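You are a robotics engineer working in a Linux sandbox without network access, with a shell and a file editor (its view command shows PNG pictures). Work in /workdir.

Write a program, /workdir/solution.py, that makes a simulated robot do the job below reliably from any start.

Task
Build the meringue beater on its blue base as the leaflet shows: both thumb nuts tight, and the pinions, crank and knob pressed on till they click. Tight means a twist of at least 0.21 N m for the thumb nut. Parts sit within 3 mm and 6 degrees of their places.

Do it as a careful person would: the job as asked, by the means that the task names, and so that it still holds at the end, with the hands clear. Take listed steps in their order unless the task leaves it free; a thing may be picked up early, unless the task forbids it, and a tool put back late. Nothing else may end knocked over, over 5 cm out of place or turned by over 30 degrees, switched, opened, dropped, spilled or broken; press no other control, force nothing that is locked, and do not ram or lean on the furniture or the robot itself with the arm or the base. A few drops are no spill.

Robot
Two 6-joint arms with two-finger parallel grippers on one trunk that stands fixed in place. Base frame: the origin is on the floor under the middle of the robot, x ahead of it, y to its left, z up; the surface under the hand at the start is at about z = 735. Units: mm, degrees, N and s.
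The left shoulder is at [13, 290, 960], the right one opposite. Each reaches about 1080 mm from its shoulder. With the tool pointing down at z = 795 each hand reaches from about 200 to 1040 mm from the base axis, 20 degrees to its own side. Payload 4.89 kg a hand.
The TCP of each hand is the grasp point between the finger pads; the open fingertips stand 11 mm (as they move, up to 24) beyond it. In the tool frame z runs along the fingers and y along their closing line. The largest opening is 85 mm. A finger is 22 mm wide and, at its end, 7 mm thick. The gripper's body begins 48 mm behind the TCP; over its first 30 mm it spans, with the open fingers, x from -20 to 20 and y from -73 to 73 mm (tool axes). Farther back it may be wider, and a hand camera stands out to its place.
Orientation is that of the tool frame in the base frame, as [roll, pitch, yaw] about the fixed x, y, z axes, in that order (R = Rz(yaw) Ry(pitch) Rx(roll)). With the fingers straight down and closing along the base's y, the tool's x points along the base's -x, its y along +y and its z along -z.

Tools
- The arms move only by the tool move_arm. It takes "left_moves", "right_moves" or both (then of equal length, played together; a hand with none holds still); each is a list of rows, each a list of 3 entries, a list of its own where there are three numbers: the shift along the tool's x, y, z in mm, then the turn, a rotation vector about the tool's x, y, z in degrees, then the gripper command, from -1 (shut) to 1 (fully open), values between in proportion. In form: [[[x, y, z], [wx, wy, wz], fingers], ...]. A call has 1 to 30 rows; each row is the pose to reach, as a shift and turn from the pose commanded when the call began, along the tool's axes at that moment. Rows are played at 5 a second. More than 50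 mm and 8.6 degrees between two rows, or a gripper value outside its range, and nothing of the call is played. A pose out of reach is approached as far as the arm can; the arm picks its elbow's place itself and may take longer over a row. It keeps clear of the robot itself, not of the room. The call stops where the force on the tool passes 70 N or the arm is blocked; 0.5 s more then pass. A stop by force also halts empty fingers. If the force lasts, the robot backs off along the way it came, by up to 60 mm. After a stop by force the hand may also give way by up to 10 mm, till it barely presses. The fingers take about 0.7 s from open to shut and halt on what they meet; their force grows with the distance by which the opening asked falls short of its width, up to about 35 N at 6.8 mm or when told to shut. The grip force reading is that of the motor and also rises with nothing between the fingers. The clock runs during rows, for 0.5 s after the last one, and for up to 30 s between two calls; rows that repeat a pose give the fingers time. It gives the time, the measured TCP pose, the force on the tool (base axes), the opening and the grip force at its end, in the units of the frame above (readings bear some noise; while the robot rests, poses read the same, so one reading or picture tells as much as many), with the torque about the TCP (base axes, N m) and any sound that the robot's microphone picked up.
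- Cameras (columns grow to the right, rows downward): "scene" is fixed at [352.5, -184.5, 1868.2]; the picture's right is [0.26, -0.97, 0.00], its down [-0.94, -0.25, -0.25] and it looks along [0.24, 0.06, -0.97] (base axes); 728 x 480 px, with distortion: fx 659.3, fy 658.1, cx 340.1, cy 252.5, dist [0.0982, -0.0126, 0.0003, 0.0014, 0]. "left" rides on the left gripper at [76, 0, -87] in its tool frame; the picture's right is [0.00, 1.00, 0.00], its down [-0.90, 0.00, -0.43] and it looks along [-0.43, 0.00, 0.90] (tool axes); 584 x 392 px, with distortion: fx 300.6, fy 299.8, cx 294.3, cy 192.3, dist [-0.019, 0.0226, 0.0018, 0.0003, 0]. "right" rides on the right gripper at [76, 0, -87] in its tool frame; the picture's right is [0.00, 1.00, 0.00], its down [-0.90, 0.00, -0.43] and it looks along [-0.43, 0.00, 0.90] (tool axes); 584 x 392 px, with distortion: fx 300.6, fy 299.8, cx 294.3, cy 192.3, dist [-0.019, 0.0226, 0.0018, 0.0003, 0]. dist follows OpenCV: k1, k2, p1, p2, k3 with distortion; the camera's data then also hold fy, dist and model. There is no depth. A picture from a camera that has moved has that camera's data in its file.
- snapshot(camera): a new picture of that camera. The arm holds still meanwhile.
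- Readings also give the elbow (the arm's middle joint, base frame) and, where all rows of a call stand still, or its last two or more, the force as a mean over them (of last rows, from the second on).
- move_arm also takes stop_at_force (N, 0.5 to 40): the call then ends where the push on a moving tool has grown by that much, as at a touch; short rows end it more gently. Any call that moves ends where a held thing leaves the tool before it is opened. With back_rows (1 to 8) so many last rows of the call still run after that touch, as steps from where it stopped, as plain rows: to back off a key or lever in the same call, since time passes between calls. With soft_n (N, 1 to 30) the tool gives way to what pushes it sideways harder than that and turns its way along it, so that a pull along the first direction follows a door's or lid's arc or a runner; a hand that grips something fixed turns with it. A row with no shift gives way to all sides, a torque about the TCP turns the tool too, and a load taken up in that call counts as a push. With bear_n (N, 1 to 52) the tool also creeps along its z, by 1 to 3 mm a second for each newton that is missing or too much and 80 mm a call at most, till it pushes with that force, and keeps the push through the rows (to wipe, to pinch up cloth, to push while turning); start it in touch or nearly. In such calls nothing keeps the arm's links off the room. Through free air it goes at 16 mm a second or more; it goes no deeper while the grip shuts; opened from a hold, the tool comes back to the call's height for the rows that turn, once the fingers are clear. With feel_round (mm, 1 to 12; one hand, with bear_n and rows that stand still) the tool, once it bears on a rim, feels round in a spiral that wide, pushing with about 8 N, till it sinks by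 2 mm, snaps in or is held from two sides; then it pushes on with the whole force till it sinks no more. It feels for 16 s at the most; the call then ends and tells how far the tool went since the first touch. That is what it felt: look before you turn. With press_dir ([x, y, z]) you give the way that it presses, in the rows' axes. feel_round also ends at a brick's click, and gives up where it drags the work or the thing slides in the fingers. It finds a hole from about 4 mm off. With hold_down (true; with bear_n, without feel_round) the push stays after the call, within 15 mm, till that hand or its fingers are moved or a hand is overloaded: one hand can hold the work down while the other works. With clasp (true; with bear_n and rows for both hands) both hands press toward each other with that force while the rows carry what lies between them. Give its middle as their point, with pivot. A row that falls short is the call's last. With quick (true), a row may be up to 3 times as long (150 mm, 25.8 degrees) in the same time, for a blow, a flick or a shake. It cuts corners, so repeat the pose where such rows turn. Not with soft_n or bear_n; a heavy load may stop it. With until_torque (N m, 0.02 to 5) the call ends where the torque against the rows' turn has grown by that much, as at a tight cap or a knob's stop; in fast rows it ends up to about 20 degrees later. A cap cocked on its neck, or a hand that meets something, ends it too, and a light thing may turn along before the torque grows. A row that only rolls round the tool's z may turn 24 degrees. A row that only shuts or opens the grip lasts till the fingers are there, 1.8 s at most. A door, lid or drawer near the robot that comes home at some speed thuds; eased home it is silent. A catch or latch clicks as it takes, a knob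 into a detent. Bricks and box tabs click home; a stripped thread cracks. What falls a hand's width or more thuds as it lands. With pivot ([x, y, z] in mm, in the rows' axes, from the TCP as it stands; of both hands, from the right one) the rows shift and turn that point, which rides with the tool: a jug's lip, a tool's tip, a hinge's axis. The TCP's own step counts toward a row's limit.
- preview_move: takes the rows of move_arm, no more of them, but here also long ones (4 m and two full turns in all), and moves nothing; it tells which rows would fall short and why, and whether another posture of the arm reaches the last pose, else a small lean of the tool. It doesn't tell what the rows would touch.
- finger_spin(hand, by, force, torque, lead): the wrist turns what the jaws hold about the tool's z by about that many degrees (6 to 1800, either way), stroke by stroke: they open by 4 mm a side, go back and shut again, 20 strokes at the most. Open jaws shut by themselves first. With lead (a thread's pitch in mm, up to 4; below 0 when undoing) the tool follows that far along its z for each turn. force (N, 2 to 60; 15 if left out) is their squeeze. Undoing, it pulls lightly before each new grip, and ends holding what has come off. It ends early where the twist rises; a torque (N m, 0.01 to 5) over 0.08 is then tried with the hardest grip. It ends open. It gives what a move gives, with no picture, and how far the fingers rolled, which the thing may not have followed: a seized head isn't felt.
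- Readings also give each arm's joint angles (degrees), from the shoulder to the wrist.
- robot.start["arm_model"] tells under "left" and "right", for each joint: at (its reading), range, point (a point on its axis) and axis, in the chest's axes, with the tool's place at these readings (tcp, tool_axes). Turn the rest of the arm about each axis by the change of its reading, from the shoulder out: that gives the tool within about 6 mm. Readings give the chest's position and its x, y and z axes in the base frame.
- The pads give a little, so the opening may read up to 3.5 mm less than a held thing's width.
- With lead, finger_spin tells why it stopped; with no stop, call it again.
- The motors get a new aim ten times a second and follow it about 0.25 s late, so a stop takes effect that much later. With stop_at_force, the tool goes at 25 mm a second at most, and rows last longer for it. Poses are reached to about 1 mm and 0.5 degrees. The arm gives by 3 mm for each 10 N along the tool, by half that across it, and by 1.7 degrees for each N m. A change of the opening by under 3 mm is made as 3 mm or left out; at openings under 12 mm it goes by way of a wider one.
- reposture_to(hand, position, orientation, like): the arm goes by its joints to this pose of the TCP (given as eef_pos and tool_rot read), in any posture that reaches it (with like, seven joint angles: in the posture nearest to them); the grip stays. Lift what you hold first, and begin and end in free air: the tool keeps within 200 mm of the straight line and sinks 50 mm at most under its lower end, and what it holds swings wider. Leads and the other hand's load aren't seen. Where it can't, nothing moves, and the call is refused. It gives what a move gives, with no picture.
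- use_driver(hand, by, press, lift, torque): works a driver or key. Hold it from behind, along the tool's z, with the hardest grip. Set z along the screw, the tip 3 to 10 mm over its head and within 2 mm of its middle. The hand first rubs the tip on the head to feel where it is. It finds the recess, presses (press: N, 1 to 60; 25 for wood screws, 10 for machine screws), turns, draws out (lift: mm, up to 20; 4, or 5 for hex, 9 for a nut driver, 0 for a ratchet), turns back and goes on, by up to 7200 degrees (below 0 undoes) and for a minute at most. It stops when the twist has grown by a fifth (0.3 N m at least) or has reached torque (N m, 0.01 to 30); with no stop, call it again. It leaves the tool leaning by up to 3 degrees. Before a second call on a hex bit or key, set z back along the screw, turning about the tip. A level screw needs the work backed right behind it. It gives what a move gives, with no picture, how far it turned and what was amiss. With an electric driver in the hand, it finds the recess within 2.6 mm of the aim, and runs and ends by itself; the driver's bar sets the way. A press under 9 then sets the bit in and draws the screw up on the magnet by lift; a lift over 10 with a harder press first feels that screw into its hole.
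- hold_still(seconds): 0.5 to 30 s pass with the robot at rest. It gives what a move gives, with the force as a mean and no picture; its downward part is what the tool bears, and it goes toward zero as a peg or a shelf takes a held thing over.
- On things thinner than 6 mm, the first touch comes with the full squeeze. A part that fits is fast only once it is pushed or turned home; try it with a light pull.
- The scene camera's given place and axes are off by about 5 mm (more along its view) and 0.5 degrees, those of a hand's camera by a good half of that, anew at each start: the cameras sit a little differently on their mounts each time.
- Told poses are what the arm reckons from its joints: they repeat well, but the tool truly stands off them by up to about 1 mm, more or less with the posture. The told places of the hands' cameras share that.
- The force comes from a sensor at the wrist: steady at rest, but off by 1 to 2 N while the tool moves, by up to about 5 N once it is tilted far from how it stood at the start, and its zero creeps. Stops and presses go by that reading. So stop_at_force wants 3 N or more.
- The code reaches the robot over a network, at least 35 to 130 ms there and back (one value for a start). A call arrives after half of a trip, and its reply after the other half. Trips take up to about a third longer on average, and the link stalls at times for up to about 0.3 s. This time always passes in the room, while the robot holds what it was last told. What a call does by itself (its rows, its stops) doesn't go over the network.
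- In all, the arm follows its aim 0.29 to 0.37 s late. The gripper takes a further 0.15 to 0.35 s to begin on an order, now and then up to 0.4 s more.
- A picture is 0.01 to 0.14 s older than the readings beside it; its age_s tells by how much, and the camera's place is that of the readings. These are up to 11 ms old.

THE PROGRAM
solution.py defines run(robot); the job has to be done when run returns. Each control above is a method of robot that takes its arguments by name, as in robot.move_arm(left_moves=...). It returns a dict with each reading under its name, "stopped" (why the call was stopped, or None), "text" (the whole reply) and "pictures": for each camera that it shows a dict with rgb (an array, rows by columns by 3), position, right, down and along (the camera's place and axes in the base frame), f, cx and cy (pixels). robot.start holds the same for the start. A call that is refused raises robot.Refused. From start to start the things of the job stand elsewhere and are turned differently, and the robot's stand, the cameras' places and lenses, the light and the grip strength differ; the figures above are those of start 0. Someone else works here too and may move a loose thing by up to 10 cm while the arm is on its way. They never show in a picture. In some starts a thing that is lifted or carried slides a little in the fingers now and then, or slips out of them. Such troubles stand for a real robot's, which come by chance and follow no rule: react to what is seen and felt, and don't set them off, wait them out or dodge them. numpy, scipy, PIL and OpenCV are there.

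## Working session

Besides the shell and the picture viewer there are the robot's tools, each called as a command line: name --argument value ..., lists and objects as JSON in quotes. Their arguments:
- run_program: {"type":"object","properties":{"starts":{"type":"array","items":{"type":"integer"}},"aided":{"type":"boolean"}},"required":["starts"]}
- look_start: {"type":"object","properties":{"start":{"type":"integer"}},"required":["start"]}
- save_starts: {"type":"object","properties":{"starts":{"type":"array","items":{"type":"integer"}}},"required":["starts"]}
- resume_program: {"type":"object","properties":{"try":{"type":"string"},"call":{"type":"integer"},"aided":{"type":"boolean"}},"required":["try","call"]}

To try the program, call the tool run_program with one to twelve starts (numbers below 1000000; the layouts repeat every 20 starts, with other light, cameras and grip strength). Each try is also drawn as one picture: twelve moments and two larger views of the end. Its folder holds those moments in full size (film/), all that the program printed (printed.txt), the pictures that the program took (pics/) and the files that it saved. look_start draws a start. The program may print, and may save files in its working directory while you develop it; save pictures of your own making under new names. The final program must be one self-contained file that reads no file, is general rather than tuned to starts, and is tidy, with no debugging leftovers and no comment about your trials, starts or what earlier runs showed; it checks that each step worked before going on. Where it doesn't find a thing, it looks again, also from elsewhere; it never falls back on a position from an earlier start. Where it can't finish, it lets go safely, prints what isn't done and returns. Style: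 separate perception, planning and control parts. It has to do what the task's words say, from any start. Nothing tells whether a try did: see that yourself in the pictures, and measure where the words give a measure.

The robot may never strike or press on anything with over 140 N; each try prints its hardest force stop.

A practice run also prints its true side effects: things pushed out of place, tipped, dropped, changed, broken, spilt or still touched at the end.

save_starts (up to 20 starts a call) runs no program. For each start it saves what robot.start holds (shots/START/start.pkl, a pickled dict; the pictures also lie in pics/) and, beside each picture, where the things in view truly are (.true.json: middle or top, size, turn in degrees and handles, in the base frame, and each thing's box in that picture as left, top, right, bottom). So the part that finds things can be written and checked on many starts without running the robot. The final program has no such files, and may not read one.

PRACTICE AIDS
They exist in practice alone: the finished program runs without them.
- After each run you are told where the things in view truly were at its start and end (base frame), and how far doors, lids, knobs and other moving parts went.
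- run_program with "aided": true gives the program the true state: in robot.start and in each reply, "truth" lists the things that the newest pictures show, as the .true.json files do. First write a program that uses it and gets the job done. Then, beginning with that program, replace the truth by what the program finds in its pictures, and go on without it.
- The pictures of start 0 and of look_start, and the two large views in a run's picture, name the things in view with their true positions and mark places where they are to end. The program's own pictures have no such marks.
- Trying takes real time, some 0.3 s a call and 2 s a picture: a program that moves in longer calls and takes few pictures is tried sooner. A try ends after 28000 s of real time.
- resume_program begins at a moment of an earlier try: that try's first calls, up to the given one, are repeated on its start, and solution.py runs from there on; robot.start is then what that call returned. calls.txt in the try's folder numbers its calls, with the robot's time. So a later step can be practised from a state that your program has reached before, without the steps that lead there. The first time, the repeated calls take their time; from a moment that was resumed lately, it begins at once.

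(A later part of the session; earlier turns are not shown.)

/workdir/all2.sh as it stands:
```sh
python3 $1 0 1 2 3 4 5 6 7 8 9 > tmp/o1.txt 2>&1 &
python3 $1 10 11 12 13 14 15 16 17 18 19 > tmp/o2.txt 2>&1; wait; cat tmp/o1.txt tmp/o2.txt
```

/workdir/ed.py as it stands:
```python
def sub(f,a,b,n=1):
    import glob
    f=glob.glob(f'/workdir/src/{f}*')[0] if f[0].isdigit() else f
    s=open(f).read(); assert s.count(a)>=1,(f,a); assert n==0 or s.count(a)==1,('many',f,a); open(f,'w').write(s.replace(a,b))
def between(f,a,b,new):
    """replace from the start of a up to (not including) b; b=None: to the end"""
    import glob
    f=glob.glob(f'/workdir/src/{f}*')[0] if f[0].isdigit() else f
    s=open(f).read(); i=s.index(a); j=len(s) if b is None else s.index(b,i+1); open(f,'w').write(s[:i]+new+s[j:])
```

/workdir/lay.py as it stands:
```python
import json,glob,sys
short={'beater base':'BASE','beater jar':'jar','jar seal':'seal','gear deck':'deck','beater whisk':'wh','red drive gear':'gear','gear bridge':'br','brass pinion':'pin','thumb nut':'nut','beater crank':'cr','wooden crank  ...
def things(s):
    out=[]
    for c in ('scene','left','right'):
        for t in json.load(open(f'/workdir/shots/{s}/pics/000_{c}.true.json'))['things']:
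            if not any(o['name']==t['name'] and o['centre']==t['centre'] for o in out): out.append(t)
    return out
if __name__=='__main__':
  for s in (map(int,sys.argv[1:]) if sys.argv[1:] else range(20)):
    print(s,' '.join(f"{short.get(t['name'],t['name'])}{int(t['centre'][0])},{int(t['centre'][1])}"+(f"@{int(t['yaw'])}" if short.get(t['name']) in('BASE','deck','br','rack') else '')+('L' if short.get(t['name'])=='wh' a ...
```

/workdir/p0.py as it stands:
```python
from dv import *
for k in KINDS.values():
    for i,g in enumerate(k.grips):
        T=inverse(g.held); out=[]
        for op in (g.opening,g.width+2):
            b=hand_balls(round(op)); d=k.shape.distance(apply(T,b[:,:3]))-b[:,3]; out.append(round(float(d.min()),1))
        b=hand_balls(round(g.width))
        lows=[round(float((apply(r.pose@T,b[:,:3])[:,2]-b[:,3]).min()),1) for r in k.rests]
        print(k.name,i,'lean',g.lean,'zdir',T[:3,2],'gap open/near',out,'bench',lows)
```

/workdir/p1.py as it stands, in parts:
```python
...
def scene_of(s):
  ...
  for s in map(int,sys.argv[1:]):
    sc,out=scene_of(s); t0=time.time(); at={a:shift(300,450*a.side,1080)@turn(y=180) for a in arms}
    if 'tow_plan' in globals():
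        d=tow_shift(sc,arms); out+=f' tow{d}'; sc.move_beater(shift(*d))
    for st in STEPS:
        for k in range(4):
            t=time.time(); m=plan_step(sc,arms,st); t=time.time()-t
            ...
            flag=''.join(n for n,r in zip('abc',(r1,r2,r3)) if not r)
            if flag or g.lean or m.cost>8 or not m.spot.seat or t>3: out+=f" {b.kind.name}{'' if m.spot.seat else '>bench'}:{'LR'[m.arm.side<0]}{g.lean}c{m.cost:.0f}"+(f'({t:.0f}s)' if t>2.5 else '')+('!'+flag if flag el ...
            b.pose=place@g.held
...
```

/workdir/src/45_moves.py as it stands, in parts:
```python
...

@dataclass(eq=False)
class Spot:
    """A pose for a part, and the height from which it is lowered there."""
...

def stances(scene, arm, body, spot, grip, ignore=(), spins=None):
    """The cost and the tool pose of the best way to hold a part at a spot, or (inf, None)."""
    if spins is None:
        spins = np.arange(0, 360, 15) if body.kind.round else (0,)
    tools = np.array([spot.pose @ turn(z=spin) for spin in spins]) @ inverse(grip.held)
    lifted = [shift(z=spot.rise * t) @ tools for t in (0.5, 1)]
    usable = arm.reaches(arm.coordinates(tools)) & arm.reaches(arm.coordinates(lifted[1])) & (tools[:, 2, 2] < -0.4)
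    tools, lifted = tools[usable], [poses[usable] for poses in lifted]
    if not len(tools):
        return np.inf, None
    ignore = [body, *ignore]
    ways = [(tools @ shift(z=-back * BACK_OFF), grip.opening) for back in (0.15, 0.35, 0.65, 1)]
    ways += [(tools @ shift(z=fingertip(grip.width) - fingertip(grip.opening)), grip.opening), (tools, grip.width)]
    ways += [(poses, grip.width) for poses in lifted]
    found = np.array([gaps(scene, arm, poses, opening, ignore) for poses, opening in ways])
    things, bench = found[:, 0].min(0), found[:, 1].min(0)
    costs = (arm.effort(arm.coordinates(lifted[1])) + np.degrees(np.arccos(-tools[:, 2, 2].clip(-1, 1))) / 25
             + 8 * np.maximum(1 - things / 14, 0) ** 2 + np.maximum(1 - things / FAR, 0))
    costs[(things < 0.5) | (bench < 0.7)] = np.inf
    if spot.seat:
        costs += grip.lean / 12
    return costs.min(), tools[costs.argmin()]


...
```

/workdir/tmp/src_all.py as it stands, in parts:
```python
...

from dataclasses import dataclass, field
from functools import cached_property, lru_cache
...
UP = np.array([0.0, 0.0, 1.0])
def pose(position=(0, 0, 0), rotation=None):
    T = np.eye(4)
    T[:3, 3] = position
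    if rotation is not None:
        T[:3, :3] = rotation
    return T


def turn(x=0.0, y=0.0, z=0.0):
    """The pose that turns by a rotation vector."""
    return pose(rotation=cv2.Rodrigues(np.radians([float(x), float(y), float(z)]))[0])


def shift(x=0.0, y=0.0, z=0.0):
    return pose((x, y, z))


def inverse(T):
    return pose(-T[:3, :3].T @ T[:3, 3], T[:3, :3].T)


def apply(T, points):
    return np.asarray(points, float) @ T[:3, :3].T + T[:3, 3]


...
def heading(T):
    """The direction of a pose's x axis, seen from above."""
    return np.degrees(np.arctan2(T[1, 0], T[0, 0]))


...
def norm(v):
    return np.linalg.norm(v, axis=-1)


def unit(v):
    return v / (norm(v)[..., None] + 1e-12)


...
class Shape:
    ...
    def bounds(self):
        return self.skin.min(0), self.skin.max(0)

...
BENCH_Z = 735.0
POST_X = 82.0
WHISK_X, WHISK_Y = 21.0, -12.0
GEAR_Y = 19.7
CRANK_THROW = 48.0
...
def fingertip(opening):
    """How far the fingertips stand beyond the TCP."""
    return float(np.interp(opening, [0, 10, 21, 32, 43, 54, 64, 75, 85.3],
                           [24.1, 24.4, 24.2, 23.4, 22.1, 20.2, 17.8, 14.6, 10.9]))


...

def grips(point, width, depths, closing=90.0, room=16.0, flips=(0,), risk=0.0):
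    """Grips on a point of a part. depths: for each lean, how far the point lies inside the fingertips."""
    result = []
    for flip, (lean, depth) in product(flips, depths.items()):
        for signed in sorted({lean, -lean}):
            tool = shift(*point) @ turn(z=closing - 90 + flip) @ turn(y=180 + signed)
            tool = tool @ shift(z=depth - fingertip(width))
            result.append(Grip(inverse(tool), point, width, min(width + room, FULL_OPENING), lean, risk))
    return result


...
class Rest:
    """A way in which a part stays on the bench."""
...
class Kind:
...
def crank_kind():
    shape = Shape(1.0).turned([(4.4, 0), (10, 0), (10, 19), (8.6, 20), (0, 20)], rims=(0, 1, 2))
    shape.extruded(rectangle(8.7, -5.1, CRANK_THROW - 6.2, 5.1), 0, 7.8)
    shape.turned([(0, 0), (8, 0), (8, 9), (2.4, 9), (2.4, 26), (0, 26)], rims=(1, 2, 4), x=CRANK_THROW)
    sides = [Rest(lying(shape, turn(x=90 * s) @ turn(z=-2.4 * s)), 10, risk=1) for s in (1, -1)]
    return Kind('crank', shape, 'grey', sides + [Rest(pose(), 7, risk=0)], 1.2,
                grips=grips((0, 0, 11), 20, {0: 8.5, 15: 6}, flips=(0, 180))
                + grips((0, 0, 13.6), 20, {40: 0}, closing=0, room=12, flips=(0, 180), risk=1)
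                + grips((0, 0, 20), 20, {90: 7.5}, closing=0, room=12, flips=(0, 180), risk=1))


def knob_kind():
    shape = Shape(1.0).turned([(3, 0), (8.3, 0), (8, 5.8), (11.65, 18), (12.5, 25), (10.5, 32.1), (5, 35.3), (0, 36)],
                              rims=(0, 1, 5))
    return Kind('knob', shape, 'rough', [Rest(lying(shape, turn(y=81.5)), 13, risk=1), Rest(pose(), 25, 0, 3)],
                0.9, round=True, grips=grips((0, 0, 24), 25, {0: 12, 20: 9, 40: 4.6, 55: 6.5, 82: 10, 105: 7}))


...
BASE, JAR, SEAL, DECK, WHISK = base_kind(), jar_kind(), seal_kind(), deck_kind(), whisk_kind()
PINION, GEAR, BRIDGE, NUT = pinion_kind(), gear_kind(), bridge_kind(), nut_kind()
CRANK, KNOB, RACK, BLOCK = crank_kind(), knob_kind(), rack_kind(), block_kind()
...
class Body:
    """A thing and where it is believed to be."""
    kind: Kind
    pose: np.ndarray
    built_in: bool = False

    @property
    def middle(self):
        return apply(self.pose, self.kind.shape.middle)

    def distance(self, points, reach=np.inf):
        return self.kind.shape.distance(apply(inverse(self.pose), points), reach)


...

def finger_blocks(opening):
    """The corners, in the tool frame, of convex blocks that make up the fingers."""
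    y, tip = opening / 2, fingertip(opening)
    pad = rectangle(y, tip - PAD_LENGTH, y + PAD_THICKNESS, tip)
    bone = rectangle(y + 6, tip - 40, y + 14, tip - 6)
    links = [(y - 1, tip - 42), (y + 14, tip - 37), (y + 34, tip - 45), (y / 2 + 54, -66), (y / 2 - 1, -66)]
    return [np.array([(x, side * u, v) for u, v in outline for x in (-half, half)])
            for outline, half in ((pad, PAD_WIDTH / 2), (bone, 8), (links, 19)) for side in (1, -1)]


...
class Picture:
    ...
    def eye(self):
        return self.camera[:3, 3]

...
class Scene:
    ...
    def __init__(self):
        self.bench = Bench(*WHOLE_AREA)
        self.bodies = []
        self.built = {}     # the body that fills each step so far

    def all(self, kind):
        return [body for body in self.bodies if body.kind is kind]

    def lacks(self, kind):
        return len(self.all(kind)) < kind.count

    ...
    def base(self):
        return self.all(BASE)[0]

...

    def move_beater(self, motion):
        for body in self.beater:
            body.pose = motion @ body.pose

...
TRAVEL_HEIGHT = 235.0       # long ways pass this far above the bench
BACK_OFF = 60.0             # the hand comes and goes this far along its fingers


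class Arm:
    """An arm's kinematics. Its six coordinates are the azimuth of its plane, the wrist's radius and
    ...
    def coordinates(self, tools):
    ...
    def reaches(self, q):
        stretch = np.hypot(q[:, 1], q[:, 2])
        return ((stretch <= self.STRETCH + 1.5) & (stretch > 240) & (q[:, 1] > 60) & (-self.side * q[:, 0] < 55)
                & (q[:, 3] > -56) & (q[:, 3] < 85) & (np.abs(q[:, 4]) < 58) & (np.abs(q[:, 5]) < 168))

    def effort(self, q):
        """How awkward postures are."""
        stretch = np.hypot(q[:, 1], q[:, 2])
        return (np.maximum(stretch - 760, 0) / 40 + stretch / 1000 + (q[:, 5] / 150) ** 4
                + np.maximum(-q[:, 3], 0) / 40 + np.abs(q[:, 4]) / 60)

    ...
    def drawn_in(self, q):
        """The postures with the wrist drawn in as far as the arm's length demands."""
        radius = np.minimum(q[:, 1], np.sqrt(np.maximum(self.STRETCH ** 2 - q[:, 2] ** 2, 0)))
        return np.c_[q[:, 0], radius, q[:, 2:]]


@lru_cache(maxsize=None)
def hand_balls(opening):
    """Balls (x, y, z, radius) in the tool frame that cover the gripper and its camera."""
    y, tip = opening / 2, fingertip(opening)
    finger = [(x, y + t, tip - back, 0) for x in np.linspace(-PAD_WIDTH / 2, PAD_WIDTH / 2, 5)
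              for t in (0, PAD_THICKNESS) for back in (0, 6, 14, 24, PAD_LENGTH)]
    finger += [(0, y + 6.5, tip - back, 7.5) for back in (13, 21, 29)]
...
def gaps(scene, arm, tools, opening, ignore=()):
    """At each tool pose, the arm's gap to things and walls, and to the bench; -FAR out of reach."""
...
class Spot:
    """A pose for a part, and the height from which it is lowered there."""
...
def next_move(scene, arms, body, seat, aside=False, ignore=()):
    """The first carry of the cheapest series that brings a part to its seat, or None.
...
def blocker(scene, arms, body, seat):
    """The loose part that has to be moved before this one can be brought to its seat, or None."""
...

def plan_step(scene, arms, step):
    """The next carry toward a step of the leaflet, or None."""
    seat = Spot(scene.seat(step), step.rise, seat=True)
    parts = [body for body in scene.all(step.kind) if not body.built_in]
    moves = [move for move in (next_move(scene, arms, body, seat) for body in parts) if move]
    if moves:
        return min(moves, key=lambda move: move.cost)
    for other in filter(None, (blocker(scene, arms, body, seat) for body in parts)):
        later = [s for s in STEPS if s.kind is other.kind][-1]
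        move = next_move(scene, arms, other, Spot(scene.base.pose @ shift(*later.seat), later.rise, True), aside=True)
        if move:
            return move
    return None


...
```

```bash
cd /workdir && python3 - <<'E'
from ed import *
# ---- parts
sub('20','''grips((0, 0, 13.6), 20, {40: 0}, closing=0''','''grips((0, 0, 12.8), 20, {40: -0.5}, closing=0''')
between('20','@dataclass(eq=False)\nclass Step:','def finger_blocks','''def pressing(height):
    """The shut fingertips, upright on a part's top."""
    return grips((0, 0, height), 0, {0: 0}, room=0)[0]


@dataclass(eq=False)
class Step:
    """One part of the leaflet."""
    name: str
    kind: Kind
    seat: tuple             # of the part's origin, in the frame of the base
    rise: float             # this far above its seat it is still free of the beater
    slack: float = 2.5      # this far above its seat it may come to rest when lowered
    host: str = None        # the earlier part that it is centred on, where not the base
    press: Grip = None      # how it is pressed home
    screw: Grip = None      # how it is screwed tight


STEPS = [
    Step('jar', JAR, (0, 0, 15), 12),
    Step('seal', SEAL, (0, 0, 120), 14, 4, 'jar'),
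    Step('deck', DECK, (0, 0, 132), 63, 4),
    Step('left whisk', WHISK, (-WHISK_X, WHISK_Y, 24.5), 123, 3, 'deck'),
    Step('right whisk', WHISK, (WHISK_X, WHISK_Y, 24.5), 123, 3, 'deck'),
    Step('left pinion', PINION, (-WHISK_X, WHISK_Y, 148), 23, 5, 'left whisk', press=pressing(16)),
    Step('right pinion', PINION, (WHISK_X, WHISK_Y, 148), 23, 5, 'right whisk', press=pressing(16)),
    Step('drive gear', GEAR, (0, GEAR_Y, 134), 23, 3, 'deck'),
    Step('bridge', BRIDGE, (0, 0, 166), 31, 3),
    Step('left thumb nut', NUT, (-POST_X, 0, 172), 23, 11, screw=NUT.grips[0]),
    Step('right thumb nut', NUT, (POST_X, 0, 172), 23, 11, screw=NUT.grips[0]),
    Step('crank', CRANK, (0, GEAR_Y, 176), 21, 7, 'drive gear', press=pressing(20)),
    Step('knob', KNOB, (CRANK_THROW, GEAR_Y, 185), 24, 8, 'crank', press=pressing(36)),
]


''')
# ---- scene
sub('37','''        self.built = {}     # the body that fills each step so far
''','''        self.built = {}     # the body that fills each step so far
        self.floor = BENCH_Z    # the height that the arms stay above
''')
between('37','    @property\n    def floor','    def put','''    def unknown_height(self):
        """The height of the tallest thing that has not been found."""
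        return max([kind.shape.bounds[1][2] for kind in (BASE, JAR, WHISK, RACK) if self.lacks(kind)] + [0])

''')
sub('37','''    def move_beater''','''    def build_in(self, step, body):
        body.built_in, self.built[step.name] = True, body

    def take_out(self, step):
        self.built.pop(step.name).built_in = False

    def move_beater''')
# ---- planning
sub('40','''BACK_OFF = 60.0             # the hand comes and goes this far along its fingers
''','''BACK_OFF = 60.0             # the hand waits this far back along its fingers
STRAIGHT = 20.0             # and covers so much of that way exactly along them
''')
sub('40','''        return np.c_[q[:, 0], radius, q[:, 2:]]
''','''        return np.c_[q[:, 0], radius, q[:, 2:]]

    def nearest(self, tools):
        """The tool pose, or poses, drawn in likewise."""
        return self.tools(self.drawn_in(self.coordinates(tools.reshape(-1, 4, 4)))).reshape(tools.shape)

    def backed_off(self, tools):
        return self.nearest(tools @ shift(z=-BACK_OFF))
''')
sub('45','''def stances(scene, arm, body, spot, grip, ignore=(), spins=None):
    """The cost and the tool pose of the best way to hold a part at a spot, or (inf, None)."""
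    if spins is None:
        spins = np.arange(0, 360, 15) if body.kind.round else (0,)
''','''def stance(scene, arm, body, spot, grip, ignore=()):
    """The cost and the tool pose of the best way to hold a part at a spot, or (inf, None)."""
    spins = np.arange(0, 360, 15) if body.kind.round or grip.width == 0 else (0,)
''')
sub('45','''    ways = [(tools @ shift(z=-back * BACK_OFF), grip.opening) for back in (0.15, 0.35, 0.65, 1)]
''','''    ways = [(tools @ shift(z=-back), grip.opening) for back in (STRAIGHT / 2, STRAIGHT)]
    ways += [(arm.nearest(tools @ shift(z=-back)), grip.opening) for back in (2 * STRAIGHT, BACK_OFF)]
''')
sub('45','stances(','stance(',0)
open('src/45_moves.py','a').write('''

def tow_shift(scene, arms):
    """The least shift of the base that brings every press and turn within reach of an upright hand."""
    tools = np.array([shift(*apply(scene.base.pose, step.seat)) @ shift(z=step.rise + 4) @ inverse(grip.held)
                      for step in STEPS for grip in (step.press, step.screw) if grip])
    for distance, angle in product(np.arange(0, 150, 4), (0, 15, -15, 30, -30, 45, -45)):
        way = apply(turn(z=angle), (-distance, 0, 0))
        if np.any([arm.reaches(arm.coordinates(shift(*way) @ tools)) for arm in arms], axis=0).all():
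            return way
    return np.zeros(3)


def tow_stance(scene, arms, way):
    """The arm and the tool pose with which shut fingers hook into the base's ring to pull it that way."""
    hook = scene.base.pose[:3, 3] + 38 * unit(way) + (16.8 + fingertip(0)) * UP
    bearing = np.degrees(np.arctan2(way[1], way[0]))
    options = []
    for arm, roll in product(arms, (0, 90, 180, 270)):
        tool = shift(*hook) @ turn(z=bearing + roll) @ turn(y=180)
        tools = np.array([shift(*(t * way + (0, 0, z))) @ tool for t in (0, 0.5, 1) for z in (0, 40)])
        free = gaps(scene, arm, tools, 0)[0]
        if free.min() > 0.5:
            options.append((arm.effort(arm.coordinates(tools))[0] - free[1::2].min() / 10, arm, tool))
    return min(options, key=lambda option: option[0])[1:] if options else None
''')
E
sed -i 's/stances(/stance(/g; s/if .tow_plan. in globals():/if 1:/; s/out+=f. tow{d}.;/out+=f" tow{d[:2]}{"" if not d.any() or tow_stance(sc,arms,d) else "NOSTANCE"}";/' p1.py
sed -i 's/out+=f" tow{d\[:2\]}{"" if not d.any() or tow_stance(sc,arms,d) else "NOSTANCE"}";/out+=f" tow{d[:2]}"+("" if not d.any() or tow_stance(sc,arms,d) else "NOSTANCE");/' p1.py
python3 p0.py | grep crank; sh all2.sh p1.py
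```

```text
crank 0 lean 0 zdir [ 0.  0. -1.] gap open/near [7.0, 0.0] bench [-66.0, -66.0, 2.5]
crank 1 lean 15 zdir [ 0.26  0.   -0.97] gap open/near [6.9, 0.1] bench [-64.8, -64.8, 2.4]
crank 2 lean 15 zdir [-0.26  0.   -0.97] gap open/near [6.9, 0.1] bench [-67.1, -67.1, 2.4]
crank 3 lean 0 zdir [-0.  0. -1.] gap open/near [7.0, 0.0] bench [-66.0, -66.0, 2.5]
crank 4 lean 15 zdir [-0.26  0.   -0.97] gap open/near [6.9, 0.1] bench [-67.1, -67.1, 2.4]
crank 5 lean 15 zdir [ 0.26 -0.   -0.97] gap open/near [6.9, 0.1] bench [-64.8, -64.8, 2.4]
crank 6 lean 40 zdir [ 0.   -0.64 -0.77] gap open/near [2.5, 1.0] bench [1.2, -181.1, 6.1]
crank 7 lean 40 zdir [-0.    0.64 -0.77] gap open/near [2.5, 1.0] bench [-181.1, -2.7, 6.1]
crank 8 lean 40 zdir [ 0.    0.64 -0.77] gap open/near [2.5, 1.0] bench [-181.1, 1.2, 6.1]
crank 9 lean 40 zdir [-0.   -0.64 -0.77] gap open/near [2.5, 1.0] bench [-2.7, -181.1, 6.1]
crank 10 lean 90 zdir [ 0. -1.  0.] gap open/near [1.2, 1.0] bench [1.8, -251.5, -92.0]
crank 11 lean 90 zdir [-0.  1. -0.] gap open/near [1.2, 1.0] bench [-251.5, 1.8, -53.0]
crank 12 lean 90 zdir [0. 1. 0.] gap open/near [1.2, 1.0] bench [-251.5, 1.8, -92.0]
crank 13 lean 90 zdir [-0. -1. -0.] gap open/near [1.2, 1.0] bench [1.8, -251.5, -53.0]
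0 43s ev 0.55 yawerr -0 tow[0. 0.] whisk>bench:L0c16(5s) seal:L0c9 whisk:L0c3(5s) whisk>bench:L87c22(4s) whisk:L30c11(4s) bridge:R0c9 crank>bench:R40c21(3s) knob>bench:L82c20(6s) knob:L40c10
1 32s ev 0.48 yawerr 1 tow[0. 0.] whisk>bench:L87c22(4s) seal:L0c8 whisk:L15c7 whisk:L30c11 bridge:R0c10 nut:R0c11 crank>bench:R90c29(3s) crank>bench:R40c19(3s) knob>bench:L82c20(5s) knob:R40c10
2 21s ev 0.55 yawerr -0 tow[-4.  0.] seal:L0c9 whisk:L15c6 whisk:L15c8 bridge:R0c11 crank>bench:R40c21(3s) knob:L40c11(5s)
3 23s ev 0.53 yawerr -0 tow[0. 0.] seal:L0c9 bridge:R0c9 crank>bench:R90c30(4s) crank>bench:L40c19(4s) knob:R40c10
4 18s ev 0.35 yawerr -0 tow[0. 0.] seal:L0c8 bridge:R0c10 crank:R40c15(3s)!c knob:L40c11
5 26s ev 0.53 yawerr 0 tow[0. 0.] whisk>bench:L107c23(4s) seal:L0c9 whisk:L30c11 pinion:R15c9 bridge:R0c10 crank>bench:R40c21(3s) knob:R40c11(6s)
6 23s ev 0.54 yawerr -0 tow[-4.  0.]NOSTANCE seal:L0c9 bridge:R0c10 nut:R0c8 crank:R40c16(4s) knob:L40c11(6s)
7 18s ev 0.56 yawerr 0 tow[0. 0.] seal:L0c8 bridge:R0c10 crank>bench:L40c21(4s) knob:L40c10
8 25s ev 0.48 yawerr 0 tow[0. 0.] whisk>bench:L0c17(5s) seal:L0c11 bridge:R0c10 nut:R0c8 crank>bench:R90c30(3s) crank>bench:R40c20(3s) [knob: NONE]
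9 21s ev 0.44 yawerr 0 tow[0. 0.] seal:L0c9 deck:R0c11 whisk:R15c7 bridge:R0c10 crank>bench:R90c30(3s) crank>bench:R40c20(3s) knob:L40c10
10 31s ev 0.50 yawerr 0 tow[0. 0.] seal:L0c8 pinion:R15c8 bridge:R0c9 crank>bench:R90c30(4s) crank>bench:L40c19(4s) knob>bench:R82c20(7s) knob:L40c10
11 27s ev 0.52 yawerr -1 tow[-24.25 -14.  ]NOSTANCE seal:L15c12 whisk:L30c9(4s) whisk:R30c12(4s) pinion:R30c14 bridge:R0c11 nut:R0c9 crank>bench:R40c21 knob:L55c13(5s)
12 23s ev 0.57 yawerr -0 tow[0. 0.] seal:L0c9 pinion:R15c11 bridge:R0c9 crank>bench:R90c29(3s) crank>bench:L40c19(3s)
13 19s ev 0.48 yawerr 0 tow[-48.   0.]NOSTANCE whisk>bench:L87c26(5s) seal:L0c9 whisk:R30c11 pinion:L15c8 gear:R15c6 bridge:R0c10 nut:R0c9 nut:L15c9 knob:L40c11
14 43s ev 0.56 yawerr -0 tow[0. 0.] whisk>bench:L87c21(5s) seal:L0c8 whisk:L0c3(5s) whisk:L30c11(5s) bridge:R0c9 crank>bench:R90c26(4s) crank:R40c15(4s) knob>bench:L105c22(6s) knob:L40c11
15 28s ev 0.45 yawerr -0 tow[0. 0.] whisk>bench:L0c16(5s) seal:L0c9 pinion:L15c9 bridge:R0c10 crank>bench:R40c20(3s) knob:R40c17(6s)!c
16 21s ev 0.42 yawerr -0 tow[0. 0.] whisk>bench:L0c17(5s) seal:L0c8 whisk:L15c8 bridge:R0c10 nut:L15c15 knob:R40c11
17 27s ev 0.44 yawerr 0 tow[0. 0.] whisk>bench:L0c16(5s) seal:L0c10 deck:R0c10 bridge:R0c10 [crank: NONE] knob>bench:L82c21(6s) knob:R40c10
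18 13s ev 0.44 yawerr 0 tow[-19.32  -5.18]NOSTANCE seal:L0c9 whisk:L15c6 whisk:L15c7 bridge:R0c11 nut:L0c9 [crank: NONE] knob:R40c11
19 28s ev 0.44 yawerr -0 tow[0. 0.] seal:L0c9 bridge:R0c10 crank>bench:R90c29(3s) crank>bench:R40c19(3s) knob:R55c19(6s)
```

```bash
cd /workdir && cat > p2.py <<'E'
from p1 import *
arms=[Arm(1),Arm(-1)]
for s,kind in ((17,CRANK),(18,CRANK),(8,KNOB)):
  sc,out=scene_of(s); b=sc.all(kind)[0]; print(s,sc.bench,b.middle,heading(b.pose),b.pose[:3,2])
  for g in kind.grips:
    tool=b.pose@inverse(g.held)
    if tool[2,2]<-.4 or kind.round: print(g.lean,[round(float(stance(sc,a,b,Spot(b.pose),g)[0]),1) for a in arms],arms[1].coordinates(tool[None]),np.array(gaps(sc,arms[1],tool[None],g.width,[b])).ravel())
E
python3 p2.py
```

```text
17 Bench(low=array([ 285., -627.]), high=array([1085.,  759.])) [ 677.25 -494.8   744.04] -63.36626107516232 [-0.89 -0.45 -0.  ]
40 [inf, inf] [[ -36.75  344.18  -88.23   26.43   44.18 -128.62]] [-52.95   1.17]
40 [inf, inf] [[-36.75 344.18 -88.23  26.43  44.18  51.38]] [-52.95  -2.68]
90 [inf, inf] [[ -19.03  494.35   46.47   -1.71    1.67 -134.32]] [-8.16  1.77]
90 [inf, inf] [[-19.03 494.35  46.47  -1.71   1.67  45.68]] [-8.16  1.77]
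18 Bench(low=array([ 381., -625.]), high=array([1181.,  759.])) [ 796.94 -488.86  743.99] -27.934208673439016 [-0.47 -0.88  0.  ]
40 [inf, inf] [[-32.57 559.8  -30.02  -7.87  49.57 -82.85]] [-150.37    1.13]
40 [inf, inf] [[-32.57 559.8  -30.02  -7.87  49.57  97.15]] [-150.37   -2.68]
90 [inf, inf] [[ -16.11  613.88   47.55   -2.35    0.48 -101.82]] [-19.33   1.73]
90 [inf, inf] [[-16.11 613.88  47.55  -2.35   0.48  78.18]] [-19.33   1.73]
8 Bench(low=array([ 381., -677.]), high=array([1187.,  759.])) [923.99 -47.14 746.6 ] -160.6987123389215 [-0.93 -0.33  0.15]
0 [inf, inf] [[  13.58  656.75 -273.87   81.46    5.66 -179.15]] [-60. -60.]
20 [inf, inf] [[  13.78  649.42 -177.71   61.39    4.85 -177.36]] [-60. -60.]
20 [inf, inf] [[  13.57  690.99 -361.7   101.55    5.62  178.85]] [-60. -60.]
40 [inf, inf] [[  14.17  675.59  -82.92   41.38    3.4  -176.15]] [-60. -60.]
40 [inf, inf] [[  13.81  752.75 -434.2   121.62    4.68  177.12]] [-60. -60.]
55 [inf, inf] [[  14.53  719.1   -24.85   26.42    2.13 -175.73]] [-60. -60.]
55 [inf, inf] [[  14.13  817.81 -469.37  136.62    3.56  176.25]] [-60. -60.]
82 [inf, inf] [[  15.14  827.71   44.25   -0.5    -0.04 -175.84]] [-60. -60.]
82 [inf, inf] [[  14.77  948.04 -486.21  163.55    1.28  175.66]] [-60. -60.]
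105 [inf, inf] [[  15.55  937.69   64.72  -23.46   -1.5  -176.56]] [-60. -60.]
105 [inf, inf] [[  15.26 1054.33 -458.47 -173.52   -0.46  175.98]] [-60. -60.]
```

```bash
cd /workdir && python3 - <<'E'
from ed import *
sub('20','''flips=(0,), risk=0.0):
    """Grips on a point of a part. depths: for each lean, how far the point lies inside the fingertips."""''','''flips=(0,), risk=0.0, axis=np.eye(4)):
    """Grips on a point of a part. depths: for each lean, how far the point lies inside the fingertips.
    axis: turns the direction from which the leans count."""''')
sub('20','tool = shift(*point) @ turn(z=closing - 90 + flip)','tool = shift(*point) @ axis @ turn(z=closing - 90 + flip)')
between('20',"    return Kind('crank'","def knob_kind",'''    upright = grips((0, 0, 11), 20, {0: 8.5, 15: 6}, flips=(0, 180))
    slanted = grips((0, 0, 12.8), 20, {40: -0.5}, closing=0, room=12, flips=(0, 180), risk=1)
    endwise = [grip for side in (90, -90)
               for grip in grips((0, 0, 10), 20, {0: 7.5, 22: 4}, flips=(0, 180), risk=1, axis=turn(x=side))]
    return Kind('crank', shape, 'grey', sides + [Rest(pose(), 7, risk=0)], 1.2, grips=upright + slanted + endwise)


''')
sub('20','{0: 12, 20: 9, 40: 4.6, 55: 6.5, 82: 10, 105: 7}','{0: 12, 20: 9, 40: 4.6, 55: 6.5, 68: 8.3, 82: 10, 105: 7}')
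sub('00','from dataclasses','from copy import copy\nfrom dataclasses')
sub('45','''        free = gaps(scene, arm, tools, 0)[0]
        if free.min() > 0.5:
            options.append((arm.effort(arm.coordinates(tools))[0] - free[1::2].min() / 10, arm, tool))
''','''        free = min(gaps(scene, arm, tools, 0, [scene.base])[0].min(), gaps(scene, arm, tools[1:2], 0)[0][0])
        if free > 3:
            options.append((arm.effort(arm.coordinates(tools))[0] - free / 10, arm, tool))
''')
between('45','def plan_step','def tow_shift','''def move_aside(scene, arms, body):
    """A carry that takes a part to a free place on the bench, or None."""
    step = next(step for step in STEPS if step.kind is body.kind)
    return next_move(scene, arms, body, Spot(scene.base.pose @ shift(*step.seat), step.rise, seat=True), aside=True)


def plan_step(scene, arms, step):
    """The next carry toward a step of the leaflet, or None."""
    seat = Spot(scene.seat(step), step.rise, seat=True)
    parts = [body for body in scene.all(step.kind) if not body.built_in]
    moves = [move for move in (next_move(scene, arms, body, seat) for body in parts) if move]
    if not moves:
        blockers = filter(None, (blocker(scene, arms, body, seat) for body in parts))
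        moves = [move for move in (move_aside(scene, arms, body) for body in blockers) if move]
    return min(moves, key=lambda move: move.cost, default=None)


def hemmed_in(scene, arms):
    """The parts that would be hard to take once the beater has grown beside them."""
    result = []
    for body in scene.bodies:
        turns = [index for index, step in enumerate(STEPS) if step.kind is body.kind]
        if turns and norm((body.middle - scene.base.middle)[:2]) < 220:
            later = copy(scene)
            later.bodies = [other for other in scene.bodies if not other.kind.grips]
            later.bodies += [Body(step.kind, scene.base.pose @ shift(*step.seat)) for step in STEPS[:turns[-1]]]
            if all(stance(later, arm, body, Spot(body.pose), grip)[0] > 8 for arm in arms for grip in body.kind.grips):
                result.append(body)
    return result


''')
sub('p1.py','''    for st in STEPS:
''','''    for b in hemmed_in(sc,arms):
        m=move_aside(sc,arms,b); out+=f' EARLY {b.kind.name} '+(f'{m.grip.lean}c{m.cost:.0f}' if m else 'NONE')
        if m: b.pose=m.spot.pose
    for st in STEPS:
''')
sub('p1.py',"if flag or g.lean or m.cost>8 or not m.spot.seat or t>3:","if flag or g.lean or m.cost>11.5 or not m.spot.seat:")
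sub('p1.py',"sc,out=scene_of(s); t0","sc,out=scene_of(s); out=''; t0")
sub('p1.py',"+(f'({t:.0f}s)' if t>2.5 else '')","")
E
python3 p0.py | grep -E "crank (1[0-9]|2)|knob" | cut -c1-100; sh all2.sh p1.py
```

```text
crank 2 lean 15 zdir [-0.26  0.   -0.97] gap open/near [6.9, 0.1] bench [-67.1, -67.1, 2.4]
crank 10 lean 0 zdir [ 0.  1. -0.] gap open/near [7.0, -0.0] bench [-251.5, 2.0, -66.0]
crank 11 lean 22 zdir [ 0.37  0.93 -0.  ] gap open/near [6.3, -0.6] bench [-236.0, 2.5, -66.0]
crank 12 lean 22 zdir [-0.37  0.93 -0.  ] gap open/near [6.3, -0.6] bench [-242.7, 1.8, -66.0]
crank 13 lean 0 zdir [-0.  1. -0.] gap open/near [7.0, -0.0] bench [-251.5, 2.0, -66.0]
crank 14 lean 22 zdir [-0.37  0.93 -0.  ] gap open/near [6.3, -0.6] bench [-242.7, 1.8, -66.0]
crank 15 lean 22 zdir [ 0.37  0.93 -0.  ] gap open/near [6.3, -0.6] bench [-236.0, 2.5, -66.0]
crank 16 lean 0 zdir [ 0. -1. -0.] gap open/near [7.0, -0.0] bench [2.0, -251.5, -66.0]
crank 17 lean 22 zdir [ 0.37 -0.93 -0.  ] gap open/near [6.3, -0.6] bench [2.5, -236.0, -66.0]
crank 18 lean 22 zdir [-0.37 -0.93 -0.  ] gap open/near [6.3, -0.6] bench [1.8, -242.7, -66.0]
crank 19 lean 0 zdir [-0. -1. -0.] gap open/near [7.0, -0.0] bench [2.0, -251.5, -66.0]
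crank 20 lean 22 zdir [-0.37 -0.93 -0.  ] gap open/near [6.3, -0.6] bench [1.8, -242.7, -66.0]
crank 21 lean 22 zdir [ 0.37 -0.93 -0.  ] gap open/near [6.3, -0.6] bench [2.5, -236.0, -66.0]
knob 0 lean 0 zdir [ 0.  0. -1.] gap open/near [7.2, -0.1] bench [-43.3, 12.0]
knob 1 lean 20 zdir [ 0.34  0.   -0.94] gap open/near [7.9, 0.5] bench [-1.6, 11.8]
knob 2 lean 20 zdir [-0.34  0.   -0.94] gap open/near [7.9, 0.5] bench [-83.1, 11.8]
knob 3 lean 40 zdir [ 0.64  0.   -0.77] gap open/near [8.2, 1.0] bench [1.7, 13.4]
knob 4 lean 40 zdir [-0.64  0.   -0.77] gap open/near [8.2, 1.0] bench [-149.6, 13.4]
knob 5 lean 55 zdir [ 0.82  0.   -0.57] gap open/near [7.9, 1.1] bench [1.7, -5.8]
knob 6 lean 55 zdir [-0.82  0.   -0.57] gap open/near [7.9, 1.1] bench [-191.7, 11.3]
knob 7 lean 68 zdir [ 0.93  0.   -0.37] gap open/near [7.8, 0.5] bench [1.8, -38.7]
knob 8 lean 68 zdir [-0.93  0.   -0.37] gap open/near [7.8, 0.5] bench [-219.1, -1.9]
knob 9 lean 82 zdir [ 0.99  0.   -0.14] gap open/near [7.3, 0.1] bench [2.3, -71.3]
knob 10 lean 82 zdir [-0.99  0.   -0.14] gap open/near [7.3, 0.1] bench [-237.9, -32.5]
knob 11 lean 105 zdir [0.97 0.   0.26] gap open/near [8.0, 1.0] bench [1.6, -115.5]
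knob 12 lean 105 zdir [-0.97  0.    0.26] gap open/near [8.0, 1.0] bench [-248.1, -80.8]
0 44s  tow[0. 0.] whisk>bench:L0c16 whisk>bench:L87c22 whisk:L30c11 crank>bench:R40c21 knob>bench:L82c20 knob:L40c10
1 37s  tow[0. 0.] whisk>bench:L87c22 whisk:L15c7 whisk:L30c11 crank>bench:R0c29 crank>bench:R40c19 knob>bench:L82c20 knob:R40c10
2 24s  tow[-4.  0.] whisk:L15c6 whisk:L15c8 crank>bench:R40c21 knob:L40c11
3 27s  tow[0. 0.] crank>bench:L0c30 crank>bench:L40c19 knob:R40c10
4 20s  tow[0. 0.] crank:R40c15!c knob:L40c11
5 29s  tow[0. 0.] whisk>bench:L107c24 whisk:L30c11 pinion:R15c9 crank>bench:R40c21 knob:R40c11
6 26s  tow[-4.  0.]NOSTANCE crank:R40c16 knob:L40c11
7 20s  tow[0. 0.] crank>bench:L40c21 knob:L40c10
8 34s  tow[0. 0.] EARLY knob 68c27 whisk>bench:L0c17 crank>bench:R0c31 crank>bench:R40c20 knob:R40c10
9 23s  tow[0. 0.] whisk:R15c7 crank>bench:R0c30 crank>bench:R40c20 knob:L40c10
10 34s  tow[0. 0.] pinion:R15c8 crank>bench:R0c30 crank>bench:L40c19 knob>bench:R82c20 knob:L40c10
11 29s  tow[-24.25 -14.  ]NOSTANCE seal:L15c12 whisk:L30c9 whisk:R30c12 pinion:R30c14 crank>bench:R40c21 knob:L55c13
12 26s  tow[0. 0.] pinion:R15c11 crank>bench:R0c30 crank>bench:R40c20
13 19s  tow[-48.   0.]NOSTANCE whisk>bench:L87c25 whisk:R30c11 pinion:L15c8 gear:R15c6 nut:L15c9 knob:L40c11
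14 47s  tow[0. 0.] whisk>bench:L87c21 whisk:L30c11 crank>bench:R0c26 crank:R40c15 knob>bench:L105c22 knob:L40c11
15 31s  tow[0. 0.] EARLY knob 55c20 whisk>bench:L0c17 pinion:L15c9 crank>bench:R40c20
16 21s  tow[0. 0.] whisk>bench:L0c17 whisk:L15c8 nut:L15c15 knob:R40c11
17 38s  tow[0. 0.] whisk>bench:L0c16 crank>bench:R22c31 crank>bench:R40c19 knob>bench:L82c21 knob:R40c10
18 21s  tow[-19.32  -5.18]NOSTANCE whisk:L15c6 whisk:L15c7 crank>bench:R22c32 crank>bench:R40c20 knob:R40c11
19 31s  tow[0. 0.] crank>bench:R0c30 crank>bench:R40c19 knob:R55c19
```

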